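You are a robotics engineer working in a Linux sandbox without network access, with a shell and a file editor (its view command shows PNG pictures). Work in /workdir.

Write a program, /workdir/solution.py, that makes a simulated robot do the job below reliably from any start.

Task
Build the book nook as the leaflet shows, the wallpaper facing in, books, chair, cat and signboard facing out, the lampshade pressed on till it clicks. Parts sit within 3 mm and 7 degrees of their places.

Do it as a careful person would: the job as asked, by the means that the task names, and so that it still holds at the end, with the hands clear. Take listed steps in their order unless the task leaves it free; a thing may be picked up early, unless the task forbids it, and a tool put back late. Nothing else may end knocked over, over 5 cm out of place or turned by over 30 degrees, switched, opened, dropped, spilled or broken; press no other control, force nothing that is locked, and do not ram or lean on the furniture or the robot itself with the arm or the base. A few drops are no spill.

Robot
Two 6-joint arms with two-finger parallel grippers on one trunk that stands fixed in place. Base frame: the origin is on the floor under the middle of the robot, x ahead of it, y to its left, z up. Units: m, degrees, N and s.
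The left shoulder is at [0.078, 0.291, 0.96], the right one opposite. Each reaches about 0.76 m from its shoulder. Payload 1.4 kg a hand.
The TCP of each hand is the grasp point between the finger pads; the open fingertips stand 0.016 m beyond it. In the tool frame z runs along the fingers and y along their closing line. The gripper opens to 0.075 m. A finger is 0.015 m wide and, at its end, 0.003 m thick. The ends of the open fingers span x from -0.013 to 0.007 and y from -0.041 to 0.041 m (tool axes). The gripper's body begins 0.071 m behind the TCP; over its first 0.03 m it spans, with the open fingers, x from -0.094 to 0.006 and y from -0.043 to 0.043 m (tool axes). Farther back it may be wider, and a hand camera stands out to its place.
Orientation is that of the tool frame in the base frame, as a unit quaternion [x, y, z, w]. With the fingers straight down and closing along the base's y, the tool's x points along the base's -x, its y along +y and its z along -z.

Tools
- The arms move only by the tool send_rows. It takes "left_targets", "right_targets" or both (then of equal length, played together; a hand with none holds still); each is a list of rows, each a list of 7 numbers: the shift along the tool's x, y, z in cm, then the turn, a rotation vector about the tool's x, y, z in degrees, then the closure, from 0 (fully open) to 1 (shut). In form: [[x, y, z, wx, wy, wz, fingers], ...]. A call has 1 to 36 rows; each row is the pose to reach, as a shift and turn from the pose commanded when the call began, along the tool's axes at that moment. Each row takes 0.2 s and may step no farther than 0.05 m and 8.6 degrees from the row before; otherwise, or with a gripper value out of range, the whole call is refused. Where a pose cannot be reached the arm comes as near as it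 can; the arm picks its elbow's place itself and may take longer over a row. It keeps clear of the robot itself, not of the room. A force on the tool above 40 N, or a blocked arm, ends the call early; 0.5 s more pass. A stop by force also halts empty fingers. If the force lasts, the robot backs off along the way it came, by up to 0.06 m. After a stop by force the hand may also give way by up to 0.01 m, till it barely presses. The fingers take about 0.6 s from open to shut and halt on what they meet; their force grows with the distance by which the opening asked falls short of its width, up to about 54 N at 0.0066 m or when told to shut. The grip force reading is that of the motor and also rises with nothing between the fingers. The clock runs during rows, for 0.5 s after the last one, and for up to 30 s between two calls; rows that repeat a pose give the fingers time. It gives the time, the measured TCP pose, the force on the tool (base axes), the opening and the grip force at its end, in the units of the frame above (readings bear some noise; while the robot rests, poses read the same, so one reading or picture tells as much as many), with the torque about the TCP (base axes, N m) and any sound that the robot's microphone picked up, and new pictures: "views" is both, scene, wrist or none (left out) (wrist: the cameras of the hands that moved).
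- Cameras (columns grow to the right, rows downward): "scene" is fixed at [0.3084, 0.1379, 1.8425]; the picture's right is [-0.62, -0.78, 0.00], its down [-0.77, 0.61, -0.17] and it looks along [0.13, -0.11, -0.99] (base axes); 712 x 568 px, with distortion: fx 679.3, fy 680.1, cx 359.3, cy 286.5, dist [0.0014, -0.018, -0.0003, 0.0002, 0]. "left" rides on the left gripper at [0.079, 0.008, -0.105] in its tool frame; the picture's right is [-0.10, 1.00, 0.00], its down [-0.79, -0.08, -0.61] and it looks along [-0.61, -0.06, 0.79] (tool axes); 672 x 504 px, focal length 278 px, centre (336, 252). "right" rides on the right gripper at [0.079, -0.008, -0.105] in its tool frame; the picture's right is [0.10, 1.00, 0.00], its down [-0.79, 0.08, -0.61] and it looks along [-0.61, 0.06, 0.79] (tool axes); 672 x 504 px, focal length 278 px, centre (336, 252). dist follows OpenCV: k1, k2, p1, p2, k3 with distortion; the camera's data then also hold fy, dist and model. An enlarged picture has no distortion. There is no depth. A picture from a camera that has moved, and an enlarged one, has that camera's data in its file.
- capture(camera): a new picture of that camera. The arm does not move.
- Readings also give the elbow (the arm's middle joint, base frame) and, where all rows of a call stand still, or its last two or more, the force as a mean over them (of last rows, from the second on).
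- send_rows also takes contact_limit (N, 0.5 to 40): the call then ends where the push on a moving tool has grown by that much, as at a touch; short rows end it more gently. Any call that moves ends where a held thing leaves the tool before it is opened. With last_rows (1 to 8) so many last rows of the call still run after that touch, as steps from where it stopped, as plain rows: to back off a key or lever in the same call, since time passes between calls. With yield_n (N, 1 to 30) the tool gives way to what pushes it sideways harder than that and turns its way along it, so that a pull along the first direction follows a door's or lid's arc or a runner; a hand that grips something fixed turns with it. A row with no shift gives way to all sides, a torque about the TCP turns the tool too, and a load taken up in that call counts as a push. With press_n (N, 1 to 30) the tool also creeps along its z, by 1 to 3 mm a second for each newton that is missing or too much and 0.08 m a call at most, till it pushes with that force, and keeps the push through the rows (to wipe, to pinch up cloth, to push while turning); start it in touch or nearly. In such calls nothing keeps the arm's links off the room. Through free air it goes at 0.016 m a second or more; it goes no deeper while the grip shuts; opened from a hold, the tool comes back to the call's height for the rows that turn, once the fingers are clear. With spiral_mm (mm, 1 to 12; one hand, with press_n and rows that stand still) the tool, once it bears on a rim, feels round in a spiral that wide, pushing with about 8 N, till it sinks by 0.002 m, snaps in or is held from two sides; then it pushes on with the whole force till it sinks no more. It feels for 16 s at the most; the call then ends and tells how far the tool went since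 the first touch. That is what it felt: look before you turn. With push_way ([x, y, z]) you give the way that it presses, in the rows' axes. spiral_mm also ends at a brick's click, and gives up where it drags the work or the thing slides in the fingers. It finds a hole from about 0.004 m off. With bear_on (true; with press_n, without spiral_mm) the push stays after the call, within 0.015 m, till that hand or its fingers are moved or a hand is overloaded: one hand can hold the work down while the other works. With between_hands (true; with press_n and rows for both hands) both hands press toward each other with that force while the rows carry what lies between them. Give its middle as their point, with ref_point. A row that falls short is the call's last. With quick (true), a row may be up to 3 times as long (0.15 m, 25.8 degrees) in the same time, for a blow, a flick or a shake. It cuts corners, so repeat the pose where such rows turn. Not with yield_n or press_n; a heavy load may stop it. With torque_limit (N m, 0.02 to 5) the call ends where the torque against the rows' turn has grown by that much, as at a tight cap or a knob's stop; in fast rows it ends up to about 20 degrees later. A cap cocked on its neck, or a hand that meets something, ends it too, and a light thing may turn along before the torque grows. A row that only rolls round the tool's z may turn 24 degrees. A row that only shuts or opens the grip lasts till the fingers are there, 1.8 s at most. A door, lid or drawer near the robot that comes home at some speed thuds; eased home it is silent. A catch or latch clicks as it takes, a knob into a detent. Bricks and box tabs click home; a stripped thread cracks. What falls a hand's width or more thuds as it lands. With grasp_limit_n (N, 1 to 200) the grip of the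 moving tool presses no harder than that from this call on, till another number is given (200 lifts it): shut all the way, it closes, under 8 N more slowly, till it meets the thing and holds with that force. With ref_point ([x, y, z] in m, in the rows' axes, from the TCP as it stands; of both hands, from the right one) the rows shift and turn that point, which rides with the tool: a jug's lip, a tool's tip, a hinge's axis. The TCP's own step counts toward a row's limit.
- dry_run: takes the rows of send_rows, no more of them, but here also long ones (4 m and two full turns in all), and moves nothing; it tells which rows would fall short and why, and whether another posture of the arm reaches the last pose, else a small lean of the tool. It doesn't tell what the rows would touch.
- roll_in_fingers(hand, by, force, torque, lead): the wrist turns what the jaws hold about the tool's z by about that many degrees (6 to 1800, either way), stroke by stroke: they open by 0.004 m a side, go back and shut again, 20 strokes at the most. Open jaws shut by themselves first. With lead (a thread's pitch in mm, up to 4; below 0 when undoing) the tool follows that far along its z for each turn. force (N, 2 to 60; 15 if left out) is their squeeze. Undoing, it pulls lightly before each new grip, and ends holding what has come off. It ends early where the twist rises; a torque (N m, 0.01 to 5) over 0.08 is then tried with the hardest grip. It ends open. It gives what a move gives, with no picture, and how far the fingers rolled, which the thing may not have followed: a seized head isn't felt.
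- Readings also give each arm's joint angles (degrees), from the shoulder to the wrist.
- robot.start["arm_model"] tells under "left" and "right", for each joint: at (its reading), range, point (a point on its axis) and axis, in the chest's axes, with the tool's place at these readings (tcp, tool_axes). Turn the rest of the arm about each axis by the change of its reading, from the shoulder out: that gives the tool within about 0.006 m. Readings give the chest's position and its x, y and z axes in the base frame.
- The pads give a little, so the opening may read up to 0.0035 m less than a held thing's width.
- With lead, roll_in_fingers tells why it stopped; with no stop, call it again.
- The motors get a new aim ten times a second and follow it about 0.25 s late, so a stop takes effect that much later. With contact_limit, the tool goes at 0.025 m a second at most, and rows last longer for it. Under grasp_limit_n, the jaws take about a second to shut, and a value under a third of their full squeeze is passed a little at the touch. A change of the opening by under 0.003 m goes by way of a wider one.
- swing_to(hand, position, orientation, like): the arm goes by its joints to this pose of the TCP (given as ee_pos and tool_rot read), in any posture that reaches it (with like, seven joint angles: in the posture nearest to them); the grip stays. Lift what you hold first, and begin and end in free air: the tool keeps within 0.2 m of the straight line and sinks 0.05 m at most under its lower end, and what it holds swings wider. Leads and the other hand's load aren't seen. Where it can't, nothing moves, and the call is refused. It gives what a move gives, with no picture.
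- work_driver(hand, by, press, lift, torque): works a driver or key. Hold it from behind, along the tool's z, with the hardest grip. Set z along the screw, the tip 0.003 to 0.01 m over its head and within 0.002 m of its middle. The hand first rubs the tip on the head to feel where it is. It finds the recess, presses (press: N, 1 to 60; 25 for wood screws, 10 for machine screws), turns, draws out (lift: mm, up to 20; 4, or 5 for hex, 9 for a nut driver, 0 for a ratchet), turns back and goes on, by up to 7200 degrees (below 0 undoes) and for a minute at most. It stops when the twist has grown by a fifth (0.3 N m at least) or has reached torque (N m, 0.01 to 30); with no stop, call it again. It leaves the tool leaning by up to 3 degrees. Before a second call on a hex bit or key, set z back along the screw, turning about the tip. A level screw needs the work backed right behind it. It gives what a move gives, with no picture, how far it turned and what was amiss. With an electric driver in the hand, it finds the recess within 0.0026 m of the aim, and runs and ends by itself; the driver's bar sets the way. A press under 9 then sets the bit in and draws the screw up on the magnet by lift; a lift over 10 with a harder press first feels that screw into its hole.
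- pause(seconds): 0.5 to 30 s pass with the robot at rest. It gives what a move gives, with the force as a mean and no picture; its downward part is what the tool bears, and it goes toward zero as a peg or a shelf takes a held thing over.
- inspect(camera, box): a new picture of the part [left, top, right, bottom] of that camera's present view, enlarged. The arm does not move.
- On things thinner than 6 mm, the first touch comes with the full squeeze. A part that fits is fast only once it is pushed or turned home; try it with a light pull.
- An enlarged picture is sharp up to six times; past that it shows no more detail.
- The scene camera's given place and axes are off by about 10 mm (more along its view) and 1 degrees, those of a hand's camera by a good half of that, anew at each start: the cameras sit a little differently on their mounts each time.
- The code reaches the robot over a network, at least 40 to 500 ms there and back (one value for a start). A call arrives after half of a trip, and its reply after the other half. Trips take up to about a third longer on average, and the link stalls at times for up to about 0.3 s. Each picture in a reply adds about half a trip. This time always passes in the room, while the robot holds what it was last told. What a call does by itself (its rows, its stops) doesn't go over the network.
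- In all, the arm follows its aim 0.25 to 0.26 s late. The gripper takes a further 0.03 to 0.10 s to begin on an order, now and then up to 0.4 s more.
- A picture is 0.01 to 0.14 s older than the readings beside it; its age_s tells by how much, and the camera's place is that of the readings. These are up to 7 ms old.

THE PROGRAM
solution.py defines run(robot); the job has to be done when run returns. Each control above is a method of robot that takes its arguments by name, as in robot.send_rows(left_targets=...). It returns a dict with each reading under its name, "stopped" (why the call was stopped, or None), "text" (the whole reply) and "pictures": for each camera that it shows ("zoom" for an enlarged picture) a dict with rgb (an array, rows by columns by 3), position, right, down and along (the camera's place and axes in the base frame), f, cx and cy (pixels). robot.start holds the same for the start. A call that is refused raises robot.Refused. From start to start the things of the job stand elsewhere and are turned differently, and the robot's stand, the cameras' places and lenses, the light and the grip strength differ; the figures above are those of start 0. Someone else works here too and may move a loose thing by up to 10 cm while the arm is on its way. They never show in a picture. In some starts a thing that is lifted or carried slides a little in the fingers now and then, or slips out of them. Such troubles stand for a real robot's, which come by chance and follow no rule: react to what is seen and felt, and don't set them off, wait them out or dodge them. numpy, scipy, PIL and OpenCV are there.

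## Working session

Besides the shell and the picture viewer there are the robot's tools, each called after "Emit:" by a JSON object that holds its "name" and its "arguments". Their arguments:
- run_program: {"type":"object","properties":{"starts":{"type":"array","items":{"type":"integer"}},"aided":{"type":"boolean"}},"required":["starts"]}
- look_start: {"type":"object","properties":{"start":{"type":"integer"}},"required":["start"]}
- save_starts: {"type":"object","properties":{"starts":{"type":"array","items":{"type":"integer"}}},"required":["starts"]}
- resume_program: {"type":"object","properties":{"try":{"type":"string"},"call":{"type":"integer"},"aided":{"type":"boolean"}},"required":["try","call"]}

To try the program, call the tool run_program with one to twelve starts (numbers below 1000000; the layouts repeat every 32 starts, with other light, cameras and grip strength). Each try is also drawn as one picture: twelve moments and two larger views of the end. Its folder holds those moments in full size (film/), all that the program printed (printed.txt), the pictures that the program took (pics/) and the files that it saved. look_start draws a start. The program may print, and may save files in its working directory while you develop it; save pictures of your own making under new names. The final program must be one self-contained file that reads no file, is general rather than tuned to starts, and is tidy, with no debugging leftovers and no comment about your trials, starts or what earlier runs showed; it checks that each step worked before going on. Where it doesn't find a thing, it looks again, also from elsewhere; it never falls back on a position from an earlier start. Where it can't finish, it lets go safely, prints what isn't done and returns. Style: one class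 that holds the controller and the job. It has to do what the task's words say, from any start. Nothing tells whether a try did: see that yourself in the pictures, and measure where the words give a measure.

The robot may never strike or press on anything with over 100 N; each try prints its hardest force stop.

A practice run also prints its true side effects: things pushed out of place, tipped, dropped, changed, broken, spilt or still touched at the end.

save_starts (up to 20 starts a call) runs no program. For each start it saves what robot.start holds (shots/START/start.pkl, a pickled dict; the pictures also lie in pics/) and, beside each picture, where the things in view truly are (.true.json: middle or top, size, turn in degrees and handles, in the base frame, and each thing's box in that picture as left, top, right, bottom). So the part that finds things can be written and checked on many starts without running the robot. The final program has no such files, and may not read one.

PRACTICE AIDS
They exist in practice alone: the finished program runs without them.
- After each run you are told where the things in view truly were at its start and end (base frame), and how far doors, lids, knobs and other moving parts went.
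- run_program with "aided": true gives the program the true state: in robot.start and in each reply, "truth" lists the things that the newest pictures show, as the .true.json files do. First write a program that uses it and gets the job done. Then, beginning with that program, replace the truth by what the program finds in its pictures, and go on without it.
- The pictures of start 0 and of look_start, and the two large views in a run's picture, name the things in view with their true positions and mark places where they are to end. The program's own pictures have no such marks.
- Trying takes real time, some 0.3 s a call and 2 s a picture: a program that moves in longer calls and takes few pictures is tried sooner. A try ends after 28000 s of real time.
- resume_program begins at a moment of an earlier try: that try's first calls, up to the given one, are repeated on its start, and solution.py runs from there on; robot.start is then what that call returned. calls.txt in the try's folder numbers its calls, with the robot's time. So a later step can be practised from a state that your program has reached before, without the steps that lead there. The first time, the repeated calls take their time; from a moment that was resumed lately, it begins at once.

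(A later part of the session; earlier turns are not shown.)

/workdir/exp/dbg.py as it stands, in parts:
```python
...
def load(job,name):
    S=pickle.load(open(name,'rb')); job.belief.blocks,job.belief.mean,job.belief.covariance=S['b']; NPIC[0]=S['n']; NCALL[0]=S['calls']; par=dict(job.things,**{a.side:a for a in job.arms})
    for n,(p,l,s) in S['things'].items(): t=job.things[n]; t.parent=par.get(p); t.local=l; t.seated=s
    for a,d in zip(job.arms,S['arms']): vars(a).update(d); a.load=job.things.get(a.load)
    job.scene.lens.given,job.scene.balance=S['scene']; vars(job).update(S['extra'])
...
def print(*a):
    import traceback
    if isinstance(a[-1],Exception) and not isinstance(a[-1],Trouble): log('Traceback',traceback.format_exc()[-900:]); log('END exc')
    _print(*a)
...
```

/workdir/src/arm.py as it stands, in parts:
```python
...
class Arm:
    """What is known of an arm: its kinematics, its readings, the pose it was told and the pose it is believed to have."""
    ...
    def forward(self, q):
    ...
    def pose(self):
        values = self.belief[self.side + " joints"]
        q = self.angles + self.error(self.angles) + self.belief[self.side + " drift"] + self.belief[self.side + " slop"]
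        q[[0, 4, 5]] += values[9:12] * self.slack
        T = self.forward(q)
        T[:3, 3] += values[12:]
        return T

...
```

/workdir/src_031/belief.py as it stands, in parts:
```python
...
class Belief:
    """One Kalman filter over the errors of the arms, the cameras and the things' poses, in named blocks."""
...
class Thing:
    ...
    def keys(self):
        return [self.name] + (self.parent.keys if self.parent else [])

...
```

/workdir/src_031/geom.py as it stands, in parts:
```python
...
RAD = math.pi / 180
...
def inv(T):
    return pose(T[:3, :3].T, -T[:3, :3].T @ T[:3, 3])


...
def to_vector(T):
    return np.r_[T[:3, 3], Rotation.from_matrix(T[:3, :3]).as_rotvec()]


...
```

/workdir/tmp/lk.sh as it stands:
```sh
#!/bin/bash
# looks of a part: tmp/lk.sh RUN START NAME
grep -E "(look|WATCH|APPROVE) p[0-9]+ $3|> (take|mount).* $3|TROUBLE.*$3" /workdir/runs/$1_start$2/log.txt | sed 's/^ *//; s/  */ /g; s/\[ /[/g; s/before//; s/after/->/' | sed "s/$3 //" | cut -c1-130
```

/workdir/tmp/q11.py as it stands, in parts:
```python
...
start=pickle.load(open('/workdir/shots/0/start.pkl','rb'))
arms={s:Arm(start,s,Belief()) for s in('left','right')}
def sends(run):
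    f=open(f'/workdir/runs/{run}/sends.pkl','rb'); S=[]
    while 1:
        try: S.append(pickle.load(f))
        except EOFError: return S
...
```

```bash
cd /workdir; tmp/lk.sh 032 66 footstool; echo; tmp/lk.sh 032 69 "table disc"; echo;  tmp/lk.sh 032 69 "back beam" | head -50
```

```text
> take right lean 0 head 15 skew 0 [436.8 -199.8 740. -0.1] t514 c267 cpu37
> mount gap 19.1 in hand [3. -0.8 -20.6 -0.4 -0.6 -15.3] t526 c274 cpu37
look p117  [0.7 -0.6 19.9 0.4 2.2 -0.1] -> [3.4 -2.2 18.1 0.3 1.8 -0.4] UNSEEN
WATCH p118  [3.4 -2.2 18.1 0.3 1.8 -0.4] -> [4.1 -2.1 18.2 0.3 2. -0.4]
look p119  [-2.2 4.2 11.6 2.1 1.6 0.1] -> [-1.2 2.8 11.7 2.1 1.5 -0.1] UNSEEN
look p120  [-0.1 -1.4 9.6 1.3 1.1 0.1] -> [1.2 -3.1 9.2 1.2 1.1 0. ] UNSEEN
look p121  [0.4 -1.5 9.4 1.3 1. 0. ] -> [1.6 -3. 9.7 1.3 1. -0.2] UNSEEN
look p122  [-0.3 0.1 4. 0.1 0.1 0.1] -> [1.8 -1.4 4. -0. -0. 0. ] UNSEEN
look p123  [-1.6 0.8 9.4 1.2 1.1 0.1] -> [-0.8 -1.7 8.9 1.1 1. 0.1] UNSEEN
look p124  [1.5 -1.9 9.8 1.5 1.2 -0.1] -> [2.2 -2.7 10.5 1.6 1.2 -0.1] UNSEEN
look p125  [0.2 -0.1 9.6 1.2 1. -0. ] -> [1.4 -1.3 10.3 1.3 1. -0. ] UNSEEN
look p126  [-0.1 0.1 3.9 -0. 0. 0.1] -> [0.9 -1.9 4. -0.2 -0.1 0. ] UNSEEN
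WATCH p127  [0.9 -1.7 20.1 -0.3 -0.3 0.1] -> [0.9 -1.6 20.1 -0.3 -0.3 0. ]
look p128  [0.2 0.2 8.9 1.4 0.9 -0. ] -> [1.6 -1.9 8.6 1.2 0.8 -0.1] UNSEEN
look p129  [0. -0.1 8.5 1.3 1. -0. ] -> [0.7 -1.2 9.3 1.5 1.1 -0. ] UNSEEN
look p130  [-1.5 0.5 -1.1 -0.2 0.1 0.1] -> [-0.1 -0.3 -0.5 -0.1 0.1 0. ] UNSEEN
APPROVE p131 True [-0.22 -0.35 0. -0.15 0.05 0. ]

> take right lean -7.5 head 0 skew 0 [449.5 -249.2 740. 0.1] t647 c342 cpu47
> mount gap 32.5 in hand [2.5 0.5 -17.2 0.1 -8.6 -0. ] t664 c350 cpu47
look p144  [-0.7 -0.5 22.4 0.4 -0.3 -0.1] -> [-2.5 0.5 19.8 0.6 -0.4 -0.4] 
look p145  [0.3 -0.1 11. -0.8 -1.4 -0.2] -> [-1.5 -0.1 10.3 -0.8 -1.5 -0.3] 
look p146  [-0.4 0.7 5.2 0.2 0.2 0.1] -> [-1.6 1.3 4.4 0.1 0.1 -0. ] 
look p147  [1. -0.3 9.2 -0.7 -1.7 -0.1] -> [-0.2 0.3 8.7 -0.8 -1.7 -0.3] 
look p148  [-0.3 0.7 4.9 0.1 0.2 -0.2] -> [-1.7 1.3 4.3 0.1 0.1 -0.3] 
WATCH p148  [-2.6 1. 21.3 0.2 0.1 -0.1] -> [-2.6 1. 21.3 0.2 0.1 -0.1]
look p149  [1.6 -0.1 9.8 -0.8 -1.7 -0.1] -> [-0.5 0.3 9.5 -0.9 -1.6 -0.2] 
look p150  [-1.2 0.8 4.9 0.3 0.4 -0. ] -> [-1.4 1.9 4.3 0.2 0.2 -0.1] 
look p151  [1.4 0.8 8. -0.9 -1.6 0.1] -> [0.3 0.7 7.7 -0.8 -1.3 -0.3] 
look p152  [-0.8 2.5 4.3 0.3 0.5 -0.1] -> [-2.4 3.2 4. 0.4 0.5 -0.1] 
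look p153  [-0.6 -2.2 9.3 -0.8 -1.6 -0.3] -> [-2.5 -0.6 8.8 -0.8 -1.5 -0.5] 
look p154  [-0.5 -1.7 10.6 -0.4 -1.3 0.1] -> [-0.8 -0.3 8.9 -0.5 -1.4 -0.2] 
look p155  [-0.5 -0.8 4.1 0. 0.3 -0.2] -> [-2.7 -1.2 4.2 0.1 0.4 -0.2] 
WATCH p155  [-2.7 -1.4 20.9 0.1 0.3 -0.1] -> [-2.7 -1.4 20.9 0.1 0.3 -0.1]
look p156  [0.6 -0.1 10.2 -0.6 -1.6 0.1] -> [-1.4 1.7 9.7 -0.6 -1.4 -0.1] 
look p157  [-0.7 -0.9 8.2 -0.6 -1.3 0.1] -> [-1.8 -0.1 6.7 -0.7 -1.5 -0.1] 
look p158  [0.5 0.8 10.2 -0.8 -1.4 -0.2] -> [-0.9 1. 9.2 -0.8 -1.5 -0.3] 
look p159  [-0.7 -0.3 4.2 -0.1 0.1 -0.1] -> [-1.7 1.6 3.9 0. 0.1 -0.3] 
look p160  [0.8 2.9 10.4 -0.5 -1.4 -0. ] -> [-0.7 3.9 10.1 -0.5 -1.3 -0.3] 
look p161  [0.6 3.1 9.3 -0.6 -1.4 -0.1] -> [-0.3 3.5 7.4 -0.7 -1.5 -0.2] 
look p162  [-0.3 2.5 9.7 -0.7 -1.3 0.1] -> [-1.2 3.9 8.3 -0.7 -1.5 -0.2] 
look p163  [1.2 2.4 4. -0.1 0. 0.1] -> [-0.2 3.8 4. -0. -0. -0.1] 
look p164  [-1. -3.4 10. -0.6 -1.5 -0.1] -> [-2.9 -2.8 10. -0.5 -1.3 -0.2] 
look p165  [-1.4 -4. 4.4 0.2 0.1 0.1] -> [-2. -2.9 3.9 0.2 -0.1 -0.2] 
!! TROUBLE the does not go into its seat t779 c425 p167
> take right lean -7.5 head 345 skew 0 [434.9 -107.7 740. 15. ] t788 c428 cpu59
> mount gap 32.3 in hand [3.2 0.3 -16.9 -0.9 -8.6 14.9] t802 c435 cpu59
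look p172  [0.6 -0.3 20.2 -0.2 -0.6 0. ] -> [-1.7 1. 18.2 0.1 -0.4 -0. ] 
look p173  [-0.5 -0.2 12.3 -0.5 -1.3 0.1] -> [-2.1 0.4 11.8 -0.3 -1.4 0.1] 
look p174  [-0.2 1.4 10. -0.5 -1.3 -0.2] -> [-2.2 1. 8.5 -0.5 -1.5 -0.3] 
look p175  [-1.4 -0.5 10.3 -0.7 -1.1 0.1] -> [-2.2 0.4 8.7 -0.6 -1.2 -0.1] 
look p176  [-1.2 0.3 3.8 -0.1 0.1 -0.1] -> [-3.1 1.1 3.9 0. 0. -0.2] 
look p177  [-0.5 -0.6 10.4 -0.7 -1.6 0.1] -> [-1.6 0.9 10.3 -0.6 -1.6 -0.1] 
look p178  [0.6 -0.5 0.2 -0.3 0.1 -0.1] -> [-1. -0.3 -0.3 -0.2 -0. -0.1] 
APPROVE p179 True [-0.22 0.08 -0.01 0.17 0.27 -0. ]

> take left lean 15 head 180 skew 0 [411.2 32.4 740. 91.4] t196 c82 cpu21
> take left lean 15 head 180 skew 0 [548.7 399.6 740. -179.9] t1112 c613 cpu86
> mount gap 22.9 in hand [-1.5 -0.5 -20.3 23.3 -0.6 178.3] t1125 c620 cpu87
look p234  [0.3 0.9 26. 0.9 1.2 0.3] -> [0.5 0.7 24.9 0.9 1.4 0.2] 
look p235  [-2.6 0.9 19.1 -0.7 -3.7 -0.1] -> [-2. 2.6 19.4 -0.5 -3.8 0. ] 
look p236  [-3.1 -0.1 18.5 -0.7 -3.7 0.1] -> [-2.3 1.1 18.4 -0.6 -3.8 0. ] 
look p237  [1.6 0.4 3.9 0. -1. 0.4] -> [0.4 1.8 3.7 0.2 -1.3 0.5] 
look p238  [1.1 0. 18.1 -0.6 4.2 0.1] -> [3.2 1. 17.9 -0.6 3.4 0.1] 
look p239  [-0.9 1.9 7.1 0.9 0.2 -0. ] -> [4.3 3.3 7.9 0.6 0.4 -0.2] 
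WATCH p240  [4.4 2.5 22.1 0.3 0.5 -0.3] -> [1.8 2.8 22.8 0.1 -0. -0.5]
look p241  [11.7 1.1 18.2 -0.4 4.2 0. ] -> [11.3 2.2 18.9 -0.7 4.6 -0.1] 
look p242  [11.9 0.1 18.2 -0.4 4.4 -0. ] -> [12.1 0.2 17.6 -0.6 4.3 0.3] 
look p243  [7.5 0.7 4.7 0.4 -2.4 -0.2] -> [7.6 2. 5. 0.7 -2.9 0. ] 
look p244  [11.8 1.6 18.1 -0.4 4.4 0.2] -> [12.8 2.6 18.4 -0.6 4.6 0. ] 
look p245  [6.4 2. 5. 0.2 -2.2 -0. ] -> [6.6 2.9 5. 0.4 -2.6 -0. ] 
look p246  [11. -0.8 18.3 -0.4 4. -0.2] -> [12.1 0.1 18.7 -0.3 3.9 -0.1] 
look p247  [-2.9 0.7 7.8 1. 0.1 -0.1] -> [-0.3 1.5 7.2 1.2 0.3 0.1] 
WATCH p247  [-0.1 1.3 22.4 1.3 0.2 -0.1] -> [-0.1 1.3 22.4 1.3 0.2 -0.1]
look p248  [-13.9 1.3 19.1 -0.5 -3.7 0. ] -> [-14.4 2.4 18.7 -0.6 -3.6 -0.1] 
look p249  [-15.1 0. 18.5 -0.7 -3.7 0.1] -> [-14.2 1.2 18.2 -0.6 -3.8 0.2] 
look p250  [-1.9 0.1 8.2 0.4 -0.2 0.3] -> [-1.7 1.3 7.7 0.4 0.1 0.4] 
look p251  [2. 3.7 18.4 -0.4 4.4 0.1] -> [3.3 4.8 18.5 -0.4 4.4 0.1] 
look p252  [4.3 3.6 18.8 -0.7 4.3 -0. ] -> [4.1 5. 18.4 -0.8 4.5 0.2] 
look p253  [3.2 3.5 18.8 -0.8 4.3 0. ] -> [4. 4.4 18.7 -0.8 4.4 0.1] 
look p254  [-2.9 4.2 8. 0.8 0.2 0.2] -> [-2.4 5.7 8.2 1. 0. 0.2] 
look p255  [2.5 -2.1 20.3 -0.3 4. -0.1] -> [4.1 -1.2 20.1 -0.1 4. -0. ] 
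look p256  [4.4 -3.4 17.6 -0.6 4. -0.1] -> [5.1 -2.5 17.2 -0.5 4.3 -0.1] 
look p257  [3.2 -2.1 18. -0.8 4.2 0. ] -> [3.6 -1.1 17.5 -0.7 4.2 0.1] 
look p258  [2.2 -2.1 4.7 -0. -1.4 0. ] -> [1.6 -0.6 5. -0.1 -1.7 0.1] 
!! TROUBLE the does not go into its seat t1398 c726 p260
> take left lean 22.5 head 180 skew 0 [549.3 399.6 740. -179.9] t1407 c729 cpu107
> mount gap 22.8 in hand [-1.7 -0.5 -20.4 34.8 -0.6 176.4] t1422 c737 cpu108
look p265  [0.2 1.5 25.3 0.6 1. 0.3] -> [1.4 0.6 24.5 0.4 1.5 0.3] 
look p266  [3. -0.7 17.5 -0.7 4.4 -0. ] -> [3.9 0.9 17.6 -0.5 4.5 -0. ] 
look p267  [-2.2 2.2 7.4 0.8 0.1 0.5] -> [0.6 3.3 8. 0.8 0.2 0.3] 
look p268  [-3.7 1.1 19.6 -0.7 -3.7 0.2] -> [-4.5 2.1 19.6 -0.6 -3.8 0.3] 
look p269  [-3.6 0.7 18.1 -0.6 -3.8 0.1] -> [-3.4 2. 18.2 -0.5 -3.9 0.1] 
look p270  [-5. 0.4 19.7 -0.7 -3.8 0.4] -> [-4.7 1.9 19.8 -0.6 -3.8 0.4] 
look p271  [-1.2 1.8 7.5 0.8 -0.4 0.6] -> [-1.2 2.2 8.1 0.7 0.1 0.6] 
WATCH p271  [-0.7 2.9 28.1 0.9 -0. 0.5] -> [-0.7 2.9 28.1 0.9 -0. 0.5]
look p272  [3.2 -0.3 17.3 -0.9 4.3 0.1] -> [3.6 1.5 17.7 -0.8 4.4 0.2] 
look p273  [-1. 3. 8.4 1. -0.1 0.4] -> [1.9 3.4 8.3 0.9 0.3 0.4] 
look p274  [-3.2 1.2 17.8 -0.6 -3.7 0.2] -> [-4.6 2.8 17.8 -0.6 -3.9 0.4] 
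look p275  [1.7 2.4 8. 0.7 -0.4 0.4] -> [-0.1 3.8 8. 0.7 0.2 0.5] 
look p276  [1.8 -0.9 17.5 -0.7 4.3 0.1] -> [3.1 0.5 17.2 -0.7 4.4 0.1] 
look p277  [2.6 -1.2 18.5 -0.7 4.4 -0.1] -> [2.9 0.5 17.7 -0.6 4.6 0.1] 
look p278  [3.8 -2. 18.8 -0.9 4.2 0. ] -> [4.7 -0.7 18.6 -1. 4.2 0.1] 
look p279  [0.1 -2. -0.6 -0.1 0.3 -0. ] -> [0.5 -0.6 0. 0.2 0.3 0.1] 
APPROVE p280 True [-0.3 0.6 -0. 0.1 -0.2 0.2]
```

```bash
cd /workdir; awk '/> mount footstool/{f=1} f{print} /APPROVE.*footstool/{if(f)exit}' runs/032_start66/log.txt | grep -E "floor|look" | cut -c1-150; cat tmp/q11.py; python3 tmp/q11.py 032_start66 274 300
```

```text
      fit p117 r floor 0.79 n370 d [-1.5 -0.7  1.   0.   0.3  0.3] sd [1.9 1.7 1.6 0.3 0.2 0.3] 0.1s
      fit p117 r floor 0.79 n367 d [-1.5 -0.7  1.   0.   0.3  0.3] sd [4.4 4.3 1.6 0.3 0.2 2. ] 0.1s
      fit p117 r floor 0.79 n371 d [-1.5 -0.7  1.   0.   0.3  0.3] sd [20.1 20.1  1.6  0.3  0.2  6. ] 0.2s
    look p117 footstool before [ 0.7 -0.6 19.9  0.4  2.2 -0.1] after [ 3.4 -2.2 18.1  0.3  1.8 -0.4] UNSEEN
      fit p118 l floor 0.75 n525 d [ 0.1  2.1 -1.9  0.2  0.1  0.2] sd [1.9 2.6 2.4 0.4 0.2 0.3] 0.1s
      fit p118 l floor 0.75 n524 d [ 0.3  2.2 -2.1  0.2  0.1  0.2] sd [4.4 4.8 2.4 0.4 0.2 2. ] 0.1s
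      fit p119 r floor 0.81 n370 d [-1.1 -0.1  0.2  0.   0.2  0.2] sd [0.8 0.6 0.5 0.1 0.1 0.2] 0.1s
    look p119 footstool before [-2.2  4.2 11.6  2.1  1.6  0.1] after [-1.2  2.8 11.7  2.1  1.5 -0.1] UNSEEN
      fit p120 r floor 0.79 n377 d [-0.13 -0.39 -0.19 -0.01  0.03  0.09] sd [0.8 0.6 0.6 0.1 0.1 0.1] 0.1s
      fit p120 r floor 0.79 n375 d [-0.15 -0.41 -0.19 -0.    0.06  0.11] sd [4.1 4.  0.6 0.1 0.1 2. ] 0.1s
      fit p120 r floor 0.79 n375 d [-0.15 -0.41 -0.19 -0.    0.06  0.11] sd [20.  20.   0.6  0.1  0.1  6. ] 0.2s
    look p120 footstool before [-0.1 -1.4  9.6  1.3  1.1  0.1] after [ 1.2 -3.1  9.2  1.2  1.1  0. ] UNSEEN
      fit p121 r floor 0.80 n379 d [-0.21 -0.26  0.    0.   -0.    0.13] sd [0.8 0.6 0.6 0.1 0.1 0.1] 0.1s
    look p121 footstool before [ 0.4 -1.5  9.4  1.3  1.   0. ] after [ 1.6 -3.   9.7  1.3  1.  -0.2] UNSEEN
      fit p122 r floor 0.79 n375 d [-0.9  0.1  0.1  0.   0.1  0. ] sd [1.  0.8 0.7 0.1 0.1 0.3] 0.1s
      fit p122 r floor 0.79 n378 d [-0.9  0.1  0.1  0.   0.1  0. ] sd [4.1 4.1 0.7 0.1 0.1 2. ] 0.1s
      fit p122 r floor 0.79 n379 d [-0.9  0.1  0.2  0.   0.1  0. ] sd [20.  20.   0.7  0.1  0.1  6. ] 0.2s
    look p122 footstool before [-0.3  0.1  4.   0.1  0.1  0.1] after [ 1.8 -1.4  4.  -0.  -0.   0. ] UNSEEN
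      fit p123 r floor 0.80 n371 d [-0.   0.8  0.9  0.1  0.1  0. ] sd [0.9 0.7 0.6 0.1 0.1 0.2] 0.1s
      fit p123 r floor 0.80 n379 d [-0.   0.8  0.9  0.1  0.1  0. ] sd [4.1 4.1 0.6 0.1 0.1 2. ] 0.1s
      fit p123 r floor 0.80 n379 d [-0.   0.8  0.9  0.1  0.1  0. ] sd [20.  20.   0.6  0.1  0.1  6. ] 0.2s
    look p123 footstool before [-1.6  0.8  9.4  1.2  1.1  0.1] after [-0.8 -1.7  8.9  1.1  1.   0.1] UNSEEN
      fit p124 r floor 0.79 n382 d [ 0.3 -0.6 -0.6 -0.1 -0.1  0.1] sd [0.9 0.7 0.6 0.1 0.1 0.2] 0.1s
      fit p124 r floor 0.80 n384 d [ 0.3 -0.6 -0.6 -0.1 -0.   0.1] sd [4.1 4.1 0.6 0.1 0.1 2. ] 0.1s
      fit p124 r floor 0.79 n381 d [ 0.3 -0.6 -0.6 -0.1 -0.   0.1] sd [20.  20.   0.6  0.1  0.1  6. ] 0.2s
    look p124 footstool before [ 1.5 -1.9  9.8  1.5  1.2 -0.1] after [ 2.2 -2.7 10.5  1.6  1.2 -0.1] UNSEEN
      fit p125 r floor 0.81 n381 d [ 0.1 -0.6  0.2 -0.1 -0.  -0. ] sd [0.8 0.7 0.6 0.1 0.1 0.2] 0.1s
    look p125 footstool before [ 0.2 -0.1  9.6  1.2  1.  -0. ] after [ 1.4 -1.3 10.3  1.3  1.  -0. ] UNSEEN
      fit p126 r floor 0.80 n366 d [-0.34  0.32  0.19  0.06  0.08  0.04] sd [0.9 0.8 0.7 0.1 0.1 0.3] 0.1s
    look p126 footstool before [-0.1  0.1  3.9 -0.   0.   0.1] after [ 0.9 -1.9  4.  -0.2 -0.1  0. ] UNSEEN
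      fit p127 l floor 0.81 n465 d [-0.1 -5.6 -1.7 -0.4  0.1 -0.1] sd [1.9 2.6 1.9 0.4 0.2 0.3] 0.1s
      fit p128 r floor 0.81 n378 d [-0.2  0.4  0.9  0.1  0.1  0. ] sd [0.9 0.7 0.7 0.1 0.1 0.2] 0.1s
    look p128 footstool before [ 0.2  0.2  8.9  1.4  0.9 -0. ] after [ 1.6 -1.9  8.6  1.2  0.8 -0.1] UNSEEN
      fit p129 r floor 0.78 n379 d [-0.1 -0.5 -0.7 -0.1  0.  -0. ] sd [0.9 0.7 0.7 0.1 0.1 0.2] 0.1s
      fit p129 r floor 0.78 n379 d [-0.  -0.4 -0.7 -0.1  0.  -0. ] sd [4.1 4.1 0.7 0.1 0.1 2. ] 0.1s
      fit p129 r floor 0.79 n377 d [-0.1 -0.4 -0.7 -0.1  0.  -0. ] sd [20.  20.   0.7  0.1  0.1  6. ] 0.2s
    look p129 footstool before [ 0.  -0.1  8.5  1.3  1.  -0. ] after [ 0.7 -1.2  9.3  1.5  1.1 -0. ] UNSEEN
      fit p130 r floor 0.81 n361 d [-1.  -0.6  0.1  0.   0.1  0.1] sd [1.  0.8 0.7 0.1 0.1 0.3] 0.1s
    look p130 footstool before [-1.5  0.5 -1.1 -0.2  0.1  0.1] after [-0.1 -0.3 -0.5 -0.1  0.1  0. ] UNSEEN
      fit p131 r floor 0.73 n477 d [-0.  -0.4  0.6 -0.  -0.   0.1] sd [0.8 0.6 0.6 0.1 0.1 0.2] 0.1s
      fit p131 r floor 0.74 n479 d [-0.  -0.4  0.7  0.  -0.   0.1] sd [4.1 4.  0.6 0.1 0.1 2. ] 0.1s
exec(open('/workdir/tmp/new.py').read())
import sys
start=pickle.load(open('/workdir/shots/0/start.pkl','rb'))
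arms={s:Arm(start,s,Belief()) for s in('left','right')}
def sends(run):
    f=open(f'/workdir/runs/{run}/sends.pkl','rb'); S=[]
    while 1:
        try: S.append(pickle.load(f))
        except EOFError: return S
if __name__=='__main__':
  np.set_printoptions(precision=1,suppress=True,linewidth=200)
  for s in sends(sys.argv[1]):
    if int(sys.argv[2])<=s['call']<=int(sys.argv[3]):
        a=arms[s['side']]; P=lambda q:a.forward(q)[:3,3]*1e3
        print(s['call'],s['by'],'pos',P(s['q']),'moved',P(s['q'])-P(s['q0']),'aim-pos',P(s['aims'][-1])-P(s['q']),'gap %.1f'%(s['gap']*1e3),s['F'])
275 follow pos [412.7  10.  797.8] moved [-30.3 204.1  14.8] aim-pos [-2.3 -0.8 -5.7] gap 19.1 [-3.4, -4.3, 1.7]
277 follow pos [340.1 255.3 926.5] moved [ 296.9 -279.4  -93.6] aim-pos [-0.6 -1.7 -0.8] gap 75.2 [2.1, 1.0, 1.2]
279 follow pos [  42.8  535.7 1019.6] moved [-297.6  280.1   93.4] aim-pos [-1.6 -0.9 -0.1] gap 75.2 [-0.2, 3.9, 1.9]
280 go pos [415.2  15.6 790.7] moved [ 4.2  7.4 -6.1] aim-pos [-2.6 -0.3 -5.8] gap 19.1 [0.8, 0.2, 1.0]
282 go pos [412.9  14.2 801.8] moved [-0.8 -1.  10.8] aim-pos [-0.8  1.1  5.6] gap 19.1 [4.7, 3.5, -0.3]
283 go pos [410.8  12.5 788.4] moved [ -2.1  -1.7 -13.4] aim-pos [-1.3  1.4 -4.1] gap 19.1 [-1.9, -3.7, 1.4]
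285 go pos [411.6  11.1 799.3] moved [ 2.6  0.2 11.5] aim-pos [2.2 1.7 8. ] gap 19.1 [4.6, 5.0, -1.1]
286 go pos [411.7  10.6 788.1] moved [  0.1  -0.5 -11.2] aim-pos [ 1.4 -0.8 -3.9] gap 19.1 [-5.3, -5.0, 0.1]
288 press pos [412.6  12.1 781.5] moved [ 2.4  2.8 -6.9] aim-pos [ -5.2  -3.1 -17. ] gap 19.1 [-1.3, -1.2, 5.0]
289 relax pos [413.7  11.8 782.4] moved [ 1.1 -0.3  0.9] aim-pos [-1.9  0.6 -2.3] gap 19.1 [5.0, 5.7, 1.1]
291 go pos [411.4  10.  798.4] moved [-0.6 -0.9 15.9] aim-pos [ 3.8  3.5 10.6] gap 19.1 [-0.5, -0.3, -3.4]
292 go pos [411.6  15.5 788.1] moved [  0.2   5.5 -10.3] aim-pos [-1.3  2.4  6.2] gap 19.1 [4.2, 4.1, -1.1]
294 go pos [412.8  11.2 800. ] moved [ 2.5 -3.  11.6] aim-pos [ 3.2 -0.1  7.7] gap 19.1 [4.1, 5.5, -0.4]
295 go pos [412.2   9.6 789.1] moved [ -0.6  -1.6 -10.9] aim-pos [ 1.9  0.4 -4. ] gap 19.1 [-6.0, -5.6, 1.9]
297 go pos [410.9  10.7 801. ] moved [-0.2  2.4 11.8] aim-pos [2.  3.3 6.3] gap 19.1 [4.2, 4.8, -2.4]
298 go pos [411.7  13.  788.4] moved [  0.8   2.3 -12.6] aim-pos [-1.7  0.9 -3.9] gap 19.1 [-6.6, -7.6, -0.1]
300 press pos [411.7  12.9 781. ] moved [ 1.4  1.4 -8.3] aim-pos [ -5.9  -2.3 -16.4] gap 19.1 [-5.1, -4.9, 4.6]
```

```bash
cd /workdir; cat > tmp/q21.py <<'EOF'
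exec(open('/workdir/tmp/new.py').read())
np.set_printoptions(precision=2,suppress=True)
for n in sorted(os.listdir('/workdir/shots'),key=int)[:8]:
    st=pickle.load(open(f'/workdir/shots/{n}/start.pkl','rb'))
    print(n,[to_vector(Arm(st,s,Belief()).mount)*np.r_[[1e3]*3,[1/RAD]*3] for s in('left','right')])
S=pickle.load(open('/workdir/runs/032_start66/last.pkl','rb'))
for a in S['arms']: print(to_vector(a['mount'])*np.r_[[1e3]*3,[1/RAD]*3])
EOF
python3 tmp/q21.py; ls runs/032_start66 | head -5; ls runs/032_start66/pics | sed -n 230,240p; sed -n 283,290p runs/032_start66/calls.txt | cut -c1-300; grep -n "class View" -A32 src/vision.py
```

```text
0 [array([  78.98,    6.75, -105.59,  -28.43,  -31.31,   91.83]), array([  79.18,   -6.43, -106.19,  -30.61,  -27.7 ,   81.15])]
1 [array([  78.42,    7.6 , -105.42,  -28.48,  -31.2 ,   91.71]), array([  80.18,   -8.41, -105.93,  -30.55,  -27.59,   81.02])]
2 [array([  79.7 ,    7.61, -105.44,  -28.41,  -31.25,   91.63]), array([  77.64,   -8.02, -106.01,  -30.51,  -27.69,   81.  ])]
3 [array([  79.66,    8.51, -105.42,  -28.41,  -31.44,   91.81]), array([  78.28,   -8.44, -105.71,  -30.59,  -27.76,   81.12])]
4 [array([  79.42,    8.05, -105.3 ,  -28.53,  -31.47,   91.76]), array([  77.86,   -8.61, -103.86,  -30.58,  -27.79,   81.1 ])]
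5 [array([  78.76,    8.03, -105.23,  -28.43,  -31.35,   91.74]), array([  79.68,   -8.9 , -105.53,  -30.68,  -27.69,   81.09])]
6 [array([  79.12,    7.04, -105.22,  -28.48,  -31.3 ,   91.82]), array([  77.5 ,   -6.74, -102.82,  -30.55,  -27.8 ,   81.11])]
7 [array([  78.37,    7.54, -105.53,  -28.48,  -31.26,   91.75]), array([  80.63,   -7.99, -105.81,  -30.6 ,  -27.73,   81.19])]
[  79.09    8.48 -105.55  -28.47  -31.31   91.78]
[  76.4    -8.77 -101.71  -30.57  -27.71   81.05]
calls.txt
end.pkl
film
film.png
fits.pkl
304_zoom.png
307_zoom.json
307_zoom.png
309_zoom.json
309_zoom.png
311_zoom.json
311_zoom.png
314_zoom.json
314_zoom.png
317_zoom.json
317_zoom.png
283 553.7 s send_rows
284 554.0 s inspect
285 556.5 s send_rows
286 558.4 s send_rows
287 558.7 s inspect
288 561.1 s send_rows
289 562.4 s send_rows
290 562.7 s inspect
115:class View:
116-    """A picture and the pose of its camera (x right, y down, z along the view)."""
117-
118-    def __init__(self, picture, at=None, balance=(0, 0, 0)):
119-        self.rgb = picture["rgb"]
120-        axes = np.array([picture["right"], picture["down"], picture["along"]]).T
121-        self.given = pose(Rotation.from_matrix(axes).as_matrix(), picture["position"])
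122-        self.pose = self.given if at is None else at
123-        self.f = np.array([picture["f"], picture.get("fy", picture["f"])])
124-        self.centre = np.array([picture["cx"], picture["cy"]]) - 0.5
125-        self.size = np.array(self.rgb.shape[1::-1])
126-        self.balance = np.array(balance, np.float32)
127-        self.smooth = cv2.GaussianBlur(self.rgb.astype(np.float32), (0, 0), 0.6)
128-
129-    @property
130-    def eye(self):
131-        return self.pose[:3, 3]
132-
133-    def project(self, points):
134-        c = (points - self.eye) @ self.pose[:3, :3]
135-        return c[..., :2] / np.maximum(c[..., 2:], 1e-3) * self.f + self.centre
136-
137-    def rays(self, pixels):
138-        d = (np.asarray(pixels) - self.centre) / self.f
139-        return unit(np.concatenate([d, np.ones_like(d[..., :1])], -1)) @ self.pose[:3, :3].T
140-
141-    def on_level(self, pixels, z):
142-        rays = self.rays(pixels)
143-        return self.eye + rays * (z - self.eye[2]) / rays[..., 2:]
144-
145-    def inside(self, pixels, margin=3):
146-        return ((pixels > margin) & (pixels < self.size - 1 - margin)).all(-1)
147-
```

```bash
cd /workdir; cat runs/032_start66/pics/304_zoom.json | head -c 900; echo; cat > tmp/q22.py <<'EOF'
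__name__='x'; exec(open('/workdir/tmp/q11.py').read())
np.set_printoptions(precision=2,suppress=True,linewidth=200)
SC=np.r_[[1e3]*3,[1/RAD]*3]
for run in sys.argv[1:]:
    S=sends(run); L=pickle.load(open(f'/workdir/runs/{run}/last.pkl','rb')); out={'left':[],'right':[]}
    for s in S:
        f=f'/workdir/runs/{run}/pics/{s["call"]+1:03d}_zoom.json'
        if os.path.exists(f):
            j=json.load(open(f)); j=j.get('camera',j) if isinstance(j.get('camera'),dict) else j
            C=pose(Rotation.from_matrix(np.array([j['right'],j['down'],j['along']]).T).as_matrix(),j['position']); M=inv(arms[s['side']].forward(s['q']))@C
            v=to_vector(M)*SC
            if abs(v[0]-79)<15 and abs(v[2]+105)<15: out[s['side']].append(np.r_[v,s['by']=='relax'])
    for (side,v),a in zip(out.items(),L['arms']):
        v=np.array(v); print(run,side,len(v),'used',to_vector(a['mount'])*SC,'\n    median',np.median(v,0)[:6],'sd',v.std(0)[:6],'mad',1.48*np.median(np.abs(v-np.median(v,0)),0)[:6])
EOF
python3 tmp/q22.py 032_start66 032_start69 032_start74 031_start65
```

```text
{"position": [0.3232, -0.0183, 0.7894], "right": [-0.2762, 0.9584, -0.0718], "down": [-0.0412, 0.0628, 0.9972], "along": [0.9602, 0.2784, 0.0222], "f": 491.2, "cx": 345.7, "cy": 251.1, "age_s": 0.035}
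032_start66 left 1 used [  79.09    8.48 -105.55  -28.47  -31.31   91.78] 
    median [  89.93  103.1  -110.05   17.91  -61.43  154.2 ] sd [0. 0. 0. 0. 0. 0.] mad [0. 0. 0. 0. 0. 0.]
032_start66 right 3 used [  76.4    -8.77 -101.71  -30.57  -27.71   81.05] 
    median [ 67.22  53.72 -94.62 -51.04 -37.07  66.8 ] sd [6.39 1.76 1.84 1.7  1.59 0.78] mad [0.12 0.71 0.17 2.93 2.42 0.5 ]
032_start69 left 6 used [  79.04    6.78 -105.36  -28.39  -31.43   91.77] 
    median [  81.62    7.49 -102.68  -28.67  -32.49   91.35] sd [ 7.85 50.27  6.84 14.62  4.94  7.93] mad [10.98  2.99  6.61  1.58  2.81  0.74]
032_start69 right 14 used [  79.36   -7.01 -105.96  -30.53  -27.71   81.03] 
    median [  78.99   -7.25 -105.22  -30.28  -27.91   81.06] sd [3.16 4.14 5.19 0.66 1.03 3.79] mad [3.71 3.4  2.4  0.48 0.94 0.43]
032_start74 left 10 used [  78.9     7.2  -105.18  -28.37  -31.38   91.61] 
    median [  79.51   11.63 -108.17  -26.83  -30.88   91.73] sd [ 7.02 53.27  7.97  3.09  4.78  1.92] mad [ 8.84  4.91 10.27  2.16  3.47  0.81]
032_start74 right 2 used [  79.42   -7.08 -105.78  -30.57  -27.72   81.05] 
    median [  82.37   98.54 -107.36  -18.13    3.03  -26.09] sd [  4.56 104.8    0.15  11.97  29.51 107.03] mad [  6.75 155.1    0.22  17.71  43.68 158.41]
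031_start65 left 1 used [  79.48    7.85 -105.4   -28.33  -31.43   91.78] 
    median [  67.44  -20.69 -118.36  -49.41  -27.99   80.99] sd [0. 0. 0. 0. 0. 0.] mad [0. 0. 0. 0. 0. 0.]
031_start65 right 2 used [  78.48   -7.11 -105.9   -30.53  -27.64   81.08] 
    median [  75.83   -7.87 -103.95  -29.84  -27.17   81.49] sd [0.04 1.15 8.84 0.   0.08 0.16] mad [ 0.07  1.7  13.08  0.01  0.11  0.23]
```

```bash
cd /workdir; cat > tmp/q22.py <<'EOF'
__name__='x'; exec(open('/workdir/tmp/q11.py').read())
np.set_printoptions(precision=2,suppress=True,linewidth=200)
SC=np.r_[[1e3]*3,[1/RAD]*3]
for run in sys.argv[1:]:
    S={s['call']:s for s in sends(run)}; L=pickle.load(open(f'/workdir/runs/{run}/last.pkl','rb')); out={'left':[],'right':[]}
    calls=[int(l.split()[0]) for l in open(f'/workdir/runs/{run}/calls.txt') if 'inspect' in l]
    files=sorted(glob.glob(f'/workdir/runs/{run}/pics/*_zoom.json'),key=lambda f:int(os.path.basename(f).split('_')[0]))
    for c,f in zip(calls,files):
        if c-1 in S:
            s=S[c-1]; j=json.load(open(f))
            C=pose(Rotation.from_matrix(np.array([j['right'],j['down'],j['along']]).T).as_matrix(),j['position']); M=inv(arms[s['side']].forward(s['q']))@C
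            v=to_vector(M)*SC
            if abs(v[0]-79)<15 and abs(v[2]+105)<15: out[s['side']].append(np.r_[v,s['by']=='relax'])
    for (side,v),a in zip(out.items(),L['arms']):
        v=np.array(v); print(run,side,len(v),len(calls),len(files),'used',to_vector(a['mount'])*SC,'\n    median',np.median(v,0)[:6],'sd',v.std(0)[:6],'mad',1.48*np.median(np.abs(v-np.median(v,0)),0)[:6])
EOF
python3 tmp/q22.py 032_start66 032_start69 032_start74 031_start65; python3 - <<'EOF'
import pickle
st=pickle.load(open('/workdir/shots/2/start.pkl','rb')); print(st.keys()); print(st['text'][:1800] if 'text' in st else ''); print({k:v for k,v in st['pictures']['right'].items() if k!='rgb'})
EOF
```

```text
032_start66 left 38 177 177 used [  79.09    8.48 -105.55  -28.47  -31.31   91.78] 
    median [  79.6     8.12 -105.48  -28.43  -31.34   91.74] sd [0.66 0.53 0.34 0.06 0.07 0.06] mad [0.79 0.64 0.25 0.08 0.05 0.04]
032_start66 right 105 177 177 used [  76.4    -8.77 -101.71  -30.57  -27.71   81.05] 
    median [  76.1    -8.31 -102.05  -30.6   -27.68   81.11] sd [0.78 0.65 0.47 0.07 0.08 0.06] mad [0.83 0.49 0.38 0.07 0.07 0.05]
032_start69 left 134 295 295 used [  79.04    6.78 -105.36  -28.39  -31.43   91.77] 
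    median [  78.46    7.81 -105.19  -28.46  -31.39   91.76] sd [0.48 0.45 0.26 0.08 0.06 0.06] mad [0.33 0.41 0.25 0.07 0.05 0.05]
032_start69 right 135 295 295 used [  79.36   -7.01 -105.96  -30.53  -27.71   81.03] 
    median [  78.53   -6.99 -105.85  -30.55  -27.72   81.11] sd [0.61 0.79 0.44 0.06 0.07 0.06] mad [0.64 0.65 0.38 0.05 0.07 0.06]
032_start74 left 143 259 259 used [  78.9     7.2  -105.18  -28.37  -31.38   91.61] 
    median [  78.61    7.87 -105.04  -28.52  -31.33   91.69] sd [0.33 0.43 0.26 0.07 0.06 0.05] mad [0.25 0.42 0.29 0.06 0.07 0.05]
032_start74 right 90 259 259 used [  79.42   -7.08 -105.78  -30.57  -27.72   81.05] 
    median [  78.64   -7.09 -105.64  -30.58  -27.67   80.99] sd [0.6  0.58 0.26 0.06 0.06 0.05] mad [0.6  0.43 0.28 0.07 0.06 0.05]
031_start65 left 96 244 244 used [  79.48    7.85 -105.4   -28.33  -31.43   91.78] 
    median [  78.72    7.21 -105.26  -28.44  -31.4    91.73] sd [0.48 0.3  0.34 0.06 0.07 0.05] mad [0.36 0.24 0.2  0.05 0.07 0.04]
031_start65 right 124 244 244 used [  78.48   -7.11 -105.9   -30.53  -27.64   81.08] 
    median [  78.15   -7.41 -105.4   -30.54  -27.68   81.1 ] sd [0.7  0.76 0.42 0.08 0.07 0.06] mad [0.53 0.8  0.4  0.08 0.06 0.05]
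dict_keys(['stopped', 'text', 'clock', 'left_ee_pos', 'left_tool_rot', 'left_force', 'left_wrist_torque', 'left_finger_gap', 'left_gripper_force', 'left_joint angles', 'left_elbow', 'right_ee_pos', 'right_tool_rot', 'right_force', 'right_wrist_torque', 'right_finger_gap', 'right_gripper_force', 'right_joint angles', 'right_elbow', 'chest position', 'chest axes', 'pictures', 'arm_model'])
clock: 0.0
left_ee_pos: [0.3303, 0.218, 0.9963]
left_tool_rot: [0.002, 1.0, 0.003, 0.003]
left_force: [0.0, 0.4, 0.1]
left_wrist_torque: [0.0, 0.02, -0.01]
left_finger_gap: 0.0753
left_gripper_force: 0.0
left_joint angles: [14.9, 11.5, 0.0, 88.1, 80.2, 90.5, 14.7]
left_elbow: [0.1283, 0.2792, 1.2184]
right_ee_pos: [0.2787, -0.4349, 0.9563]
right_tool_rot: [0.001, 1.0, -0.005, -0.004]
right_force: [0.2, 0.7, -0.6]
right_wrist_torque: [0.01, -0.03, -0.02]
right_finger_gap: 0.0749
right_gripper_force: 0.1
right_joint angles: [-26.8, 5.5, 0.0, 104.2, 70.4, 90.7, -26.7]
right_elbow: [0.1015, -0.3192, 1.2245]
chest position: [-0.0001, -0.0001, 0.96]
chest axes: [[1.0, 0.0, 0.0], [0.0, 1.0, 0.0], [0.0, 0.0, 1.0]]
{'position': array([ 0.2019, -0.4417,  1.063 ]), 'right': array([-0.0972,  0.9953, -0.0099]), 'down': array([0.7924, 0.0834, 0.6043]), 'along': array([ 0.6022,  0.0507, -0.7968]), 'f': 277.7, 'cx': 336.0, 'cy': 252.0, 'age_s': 0.047}
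```

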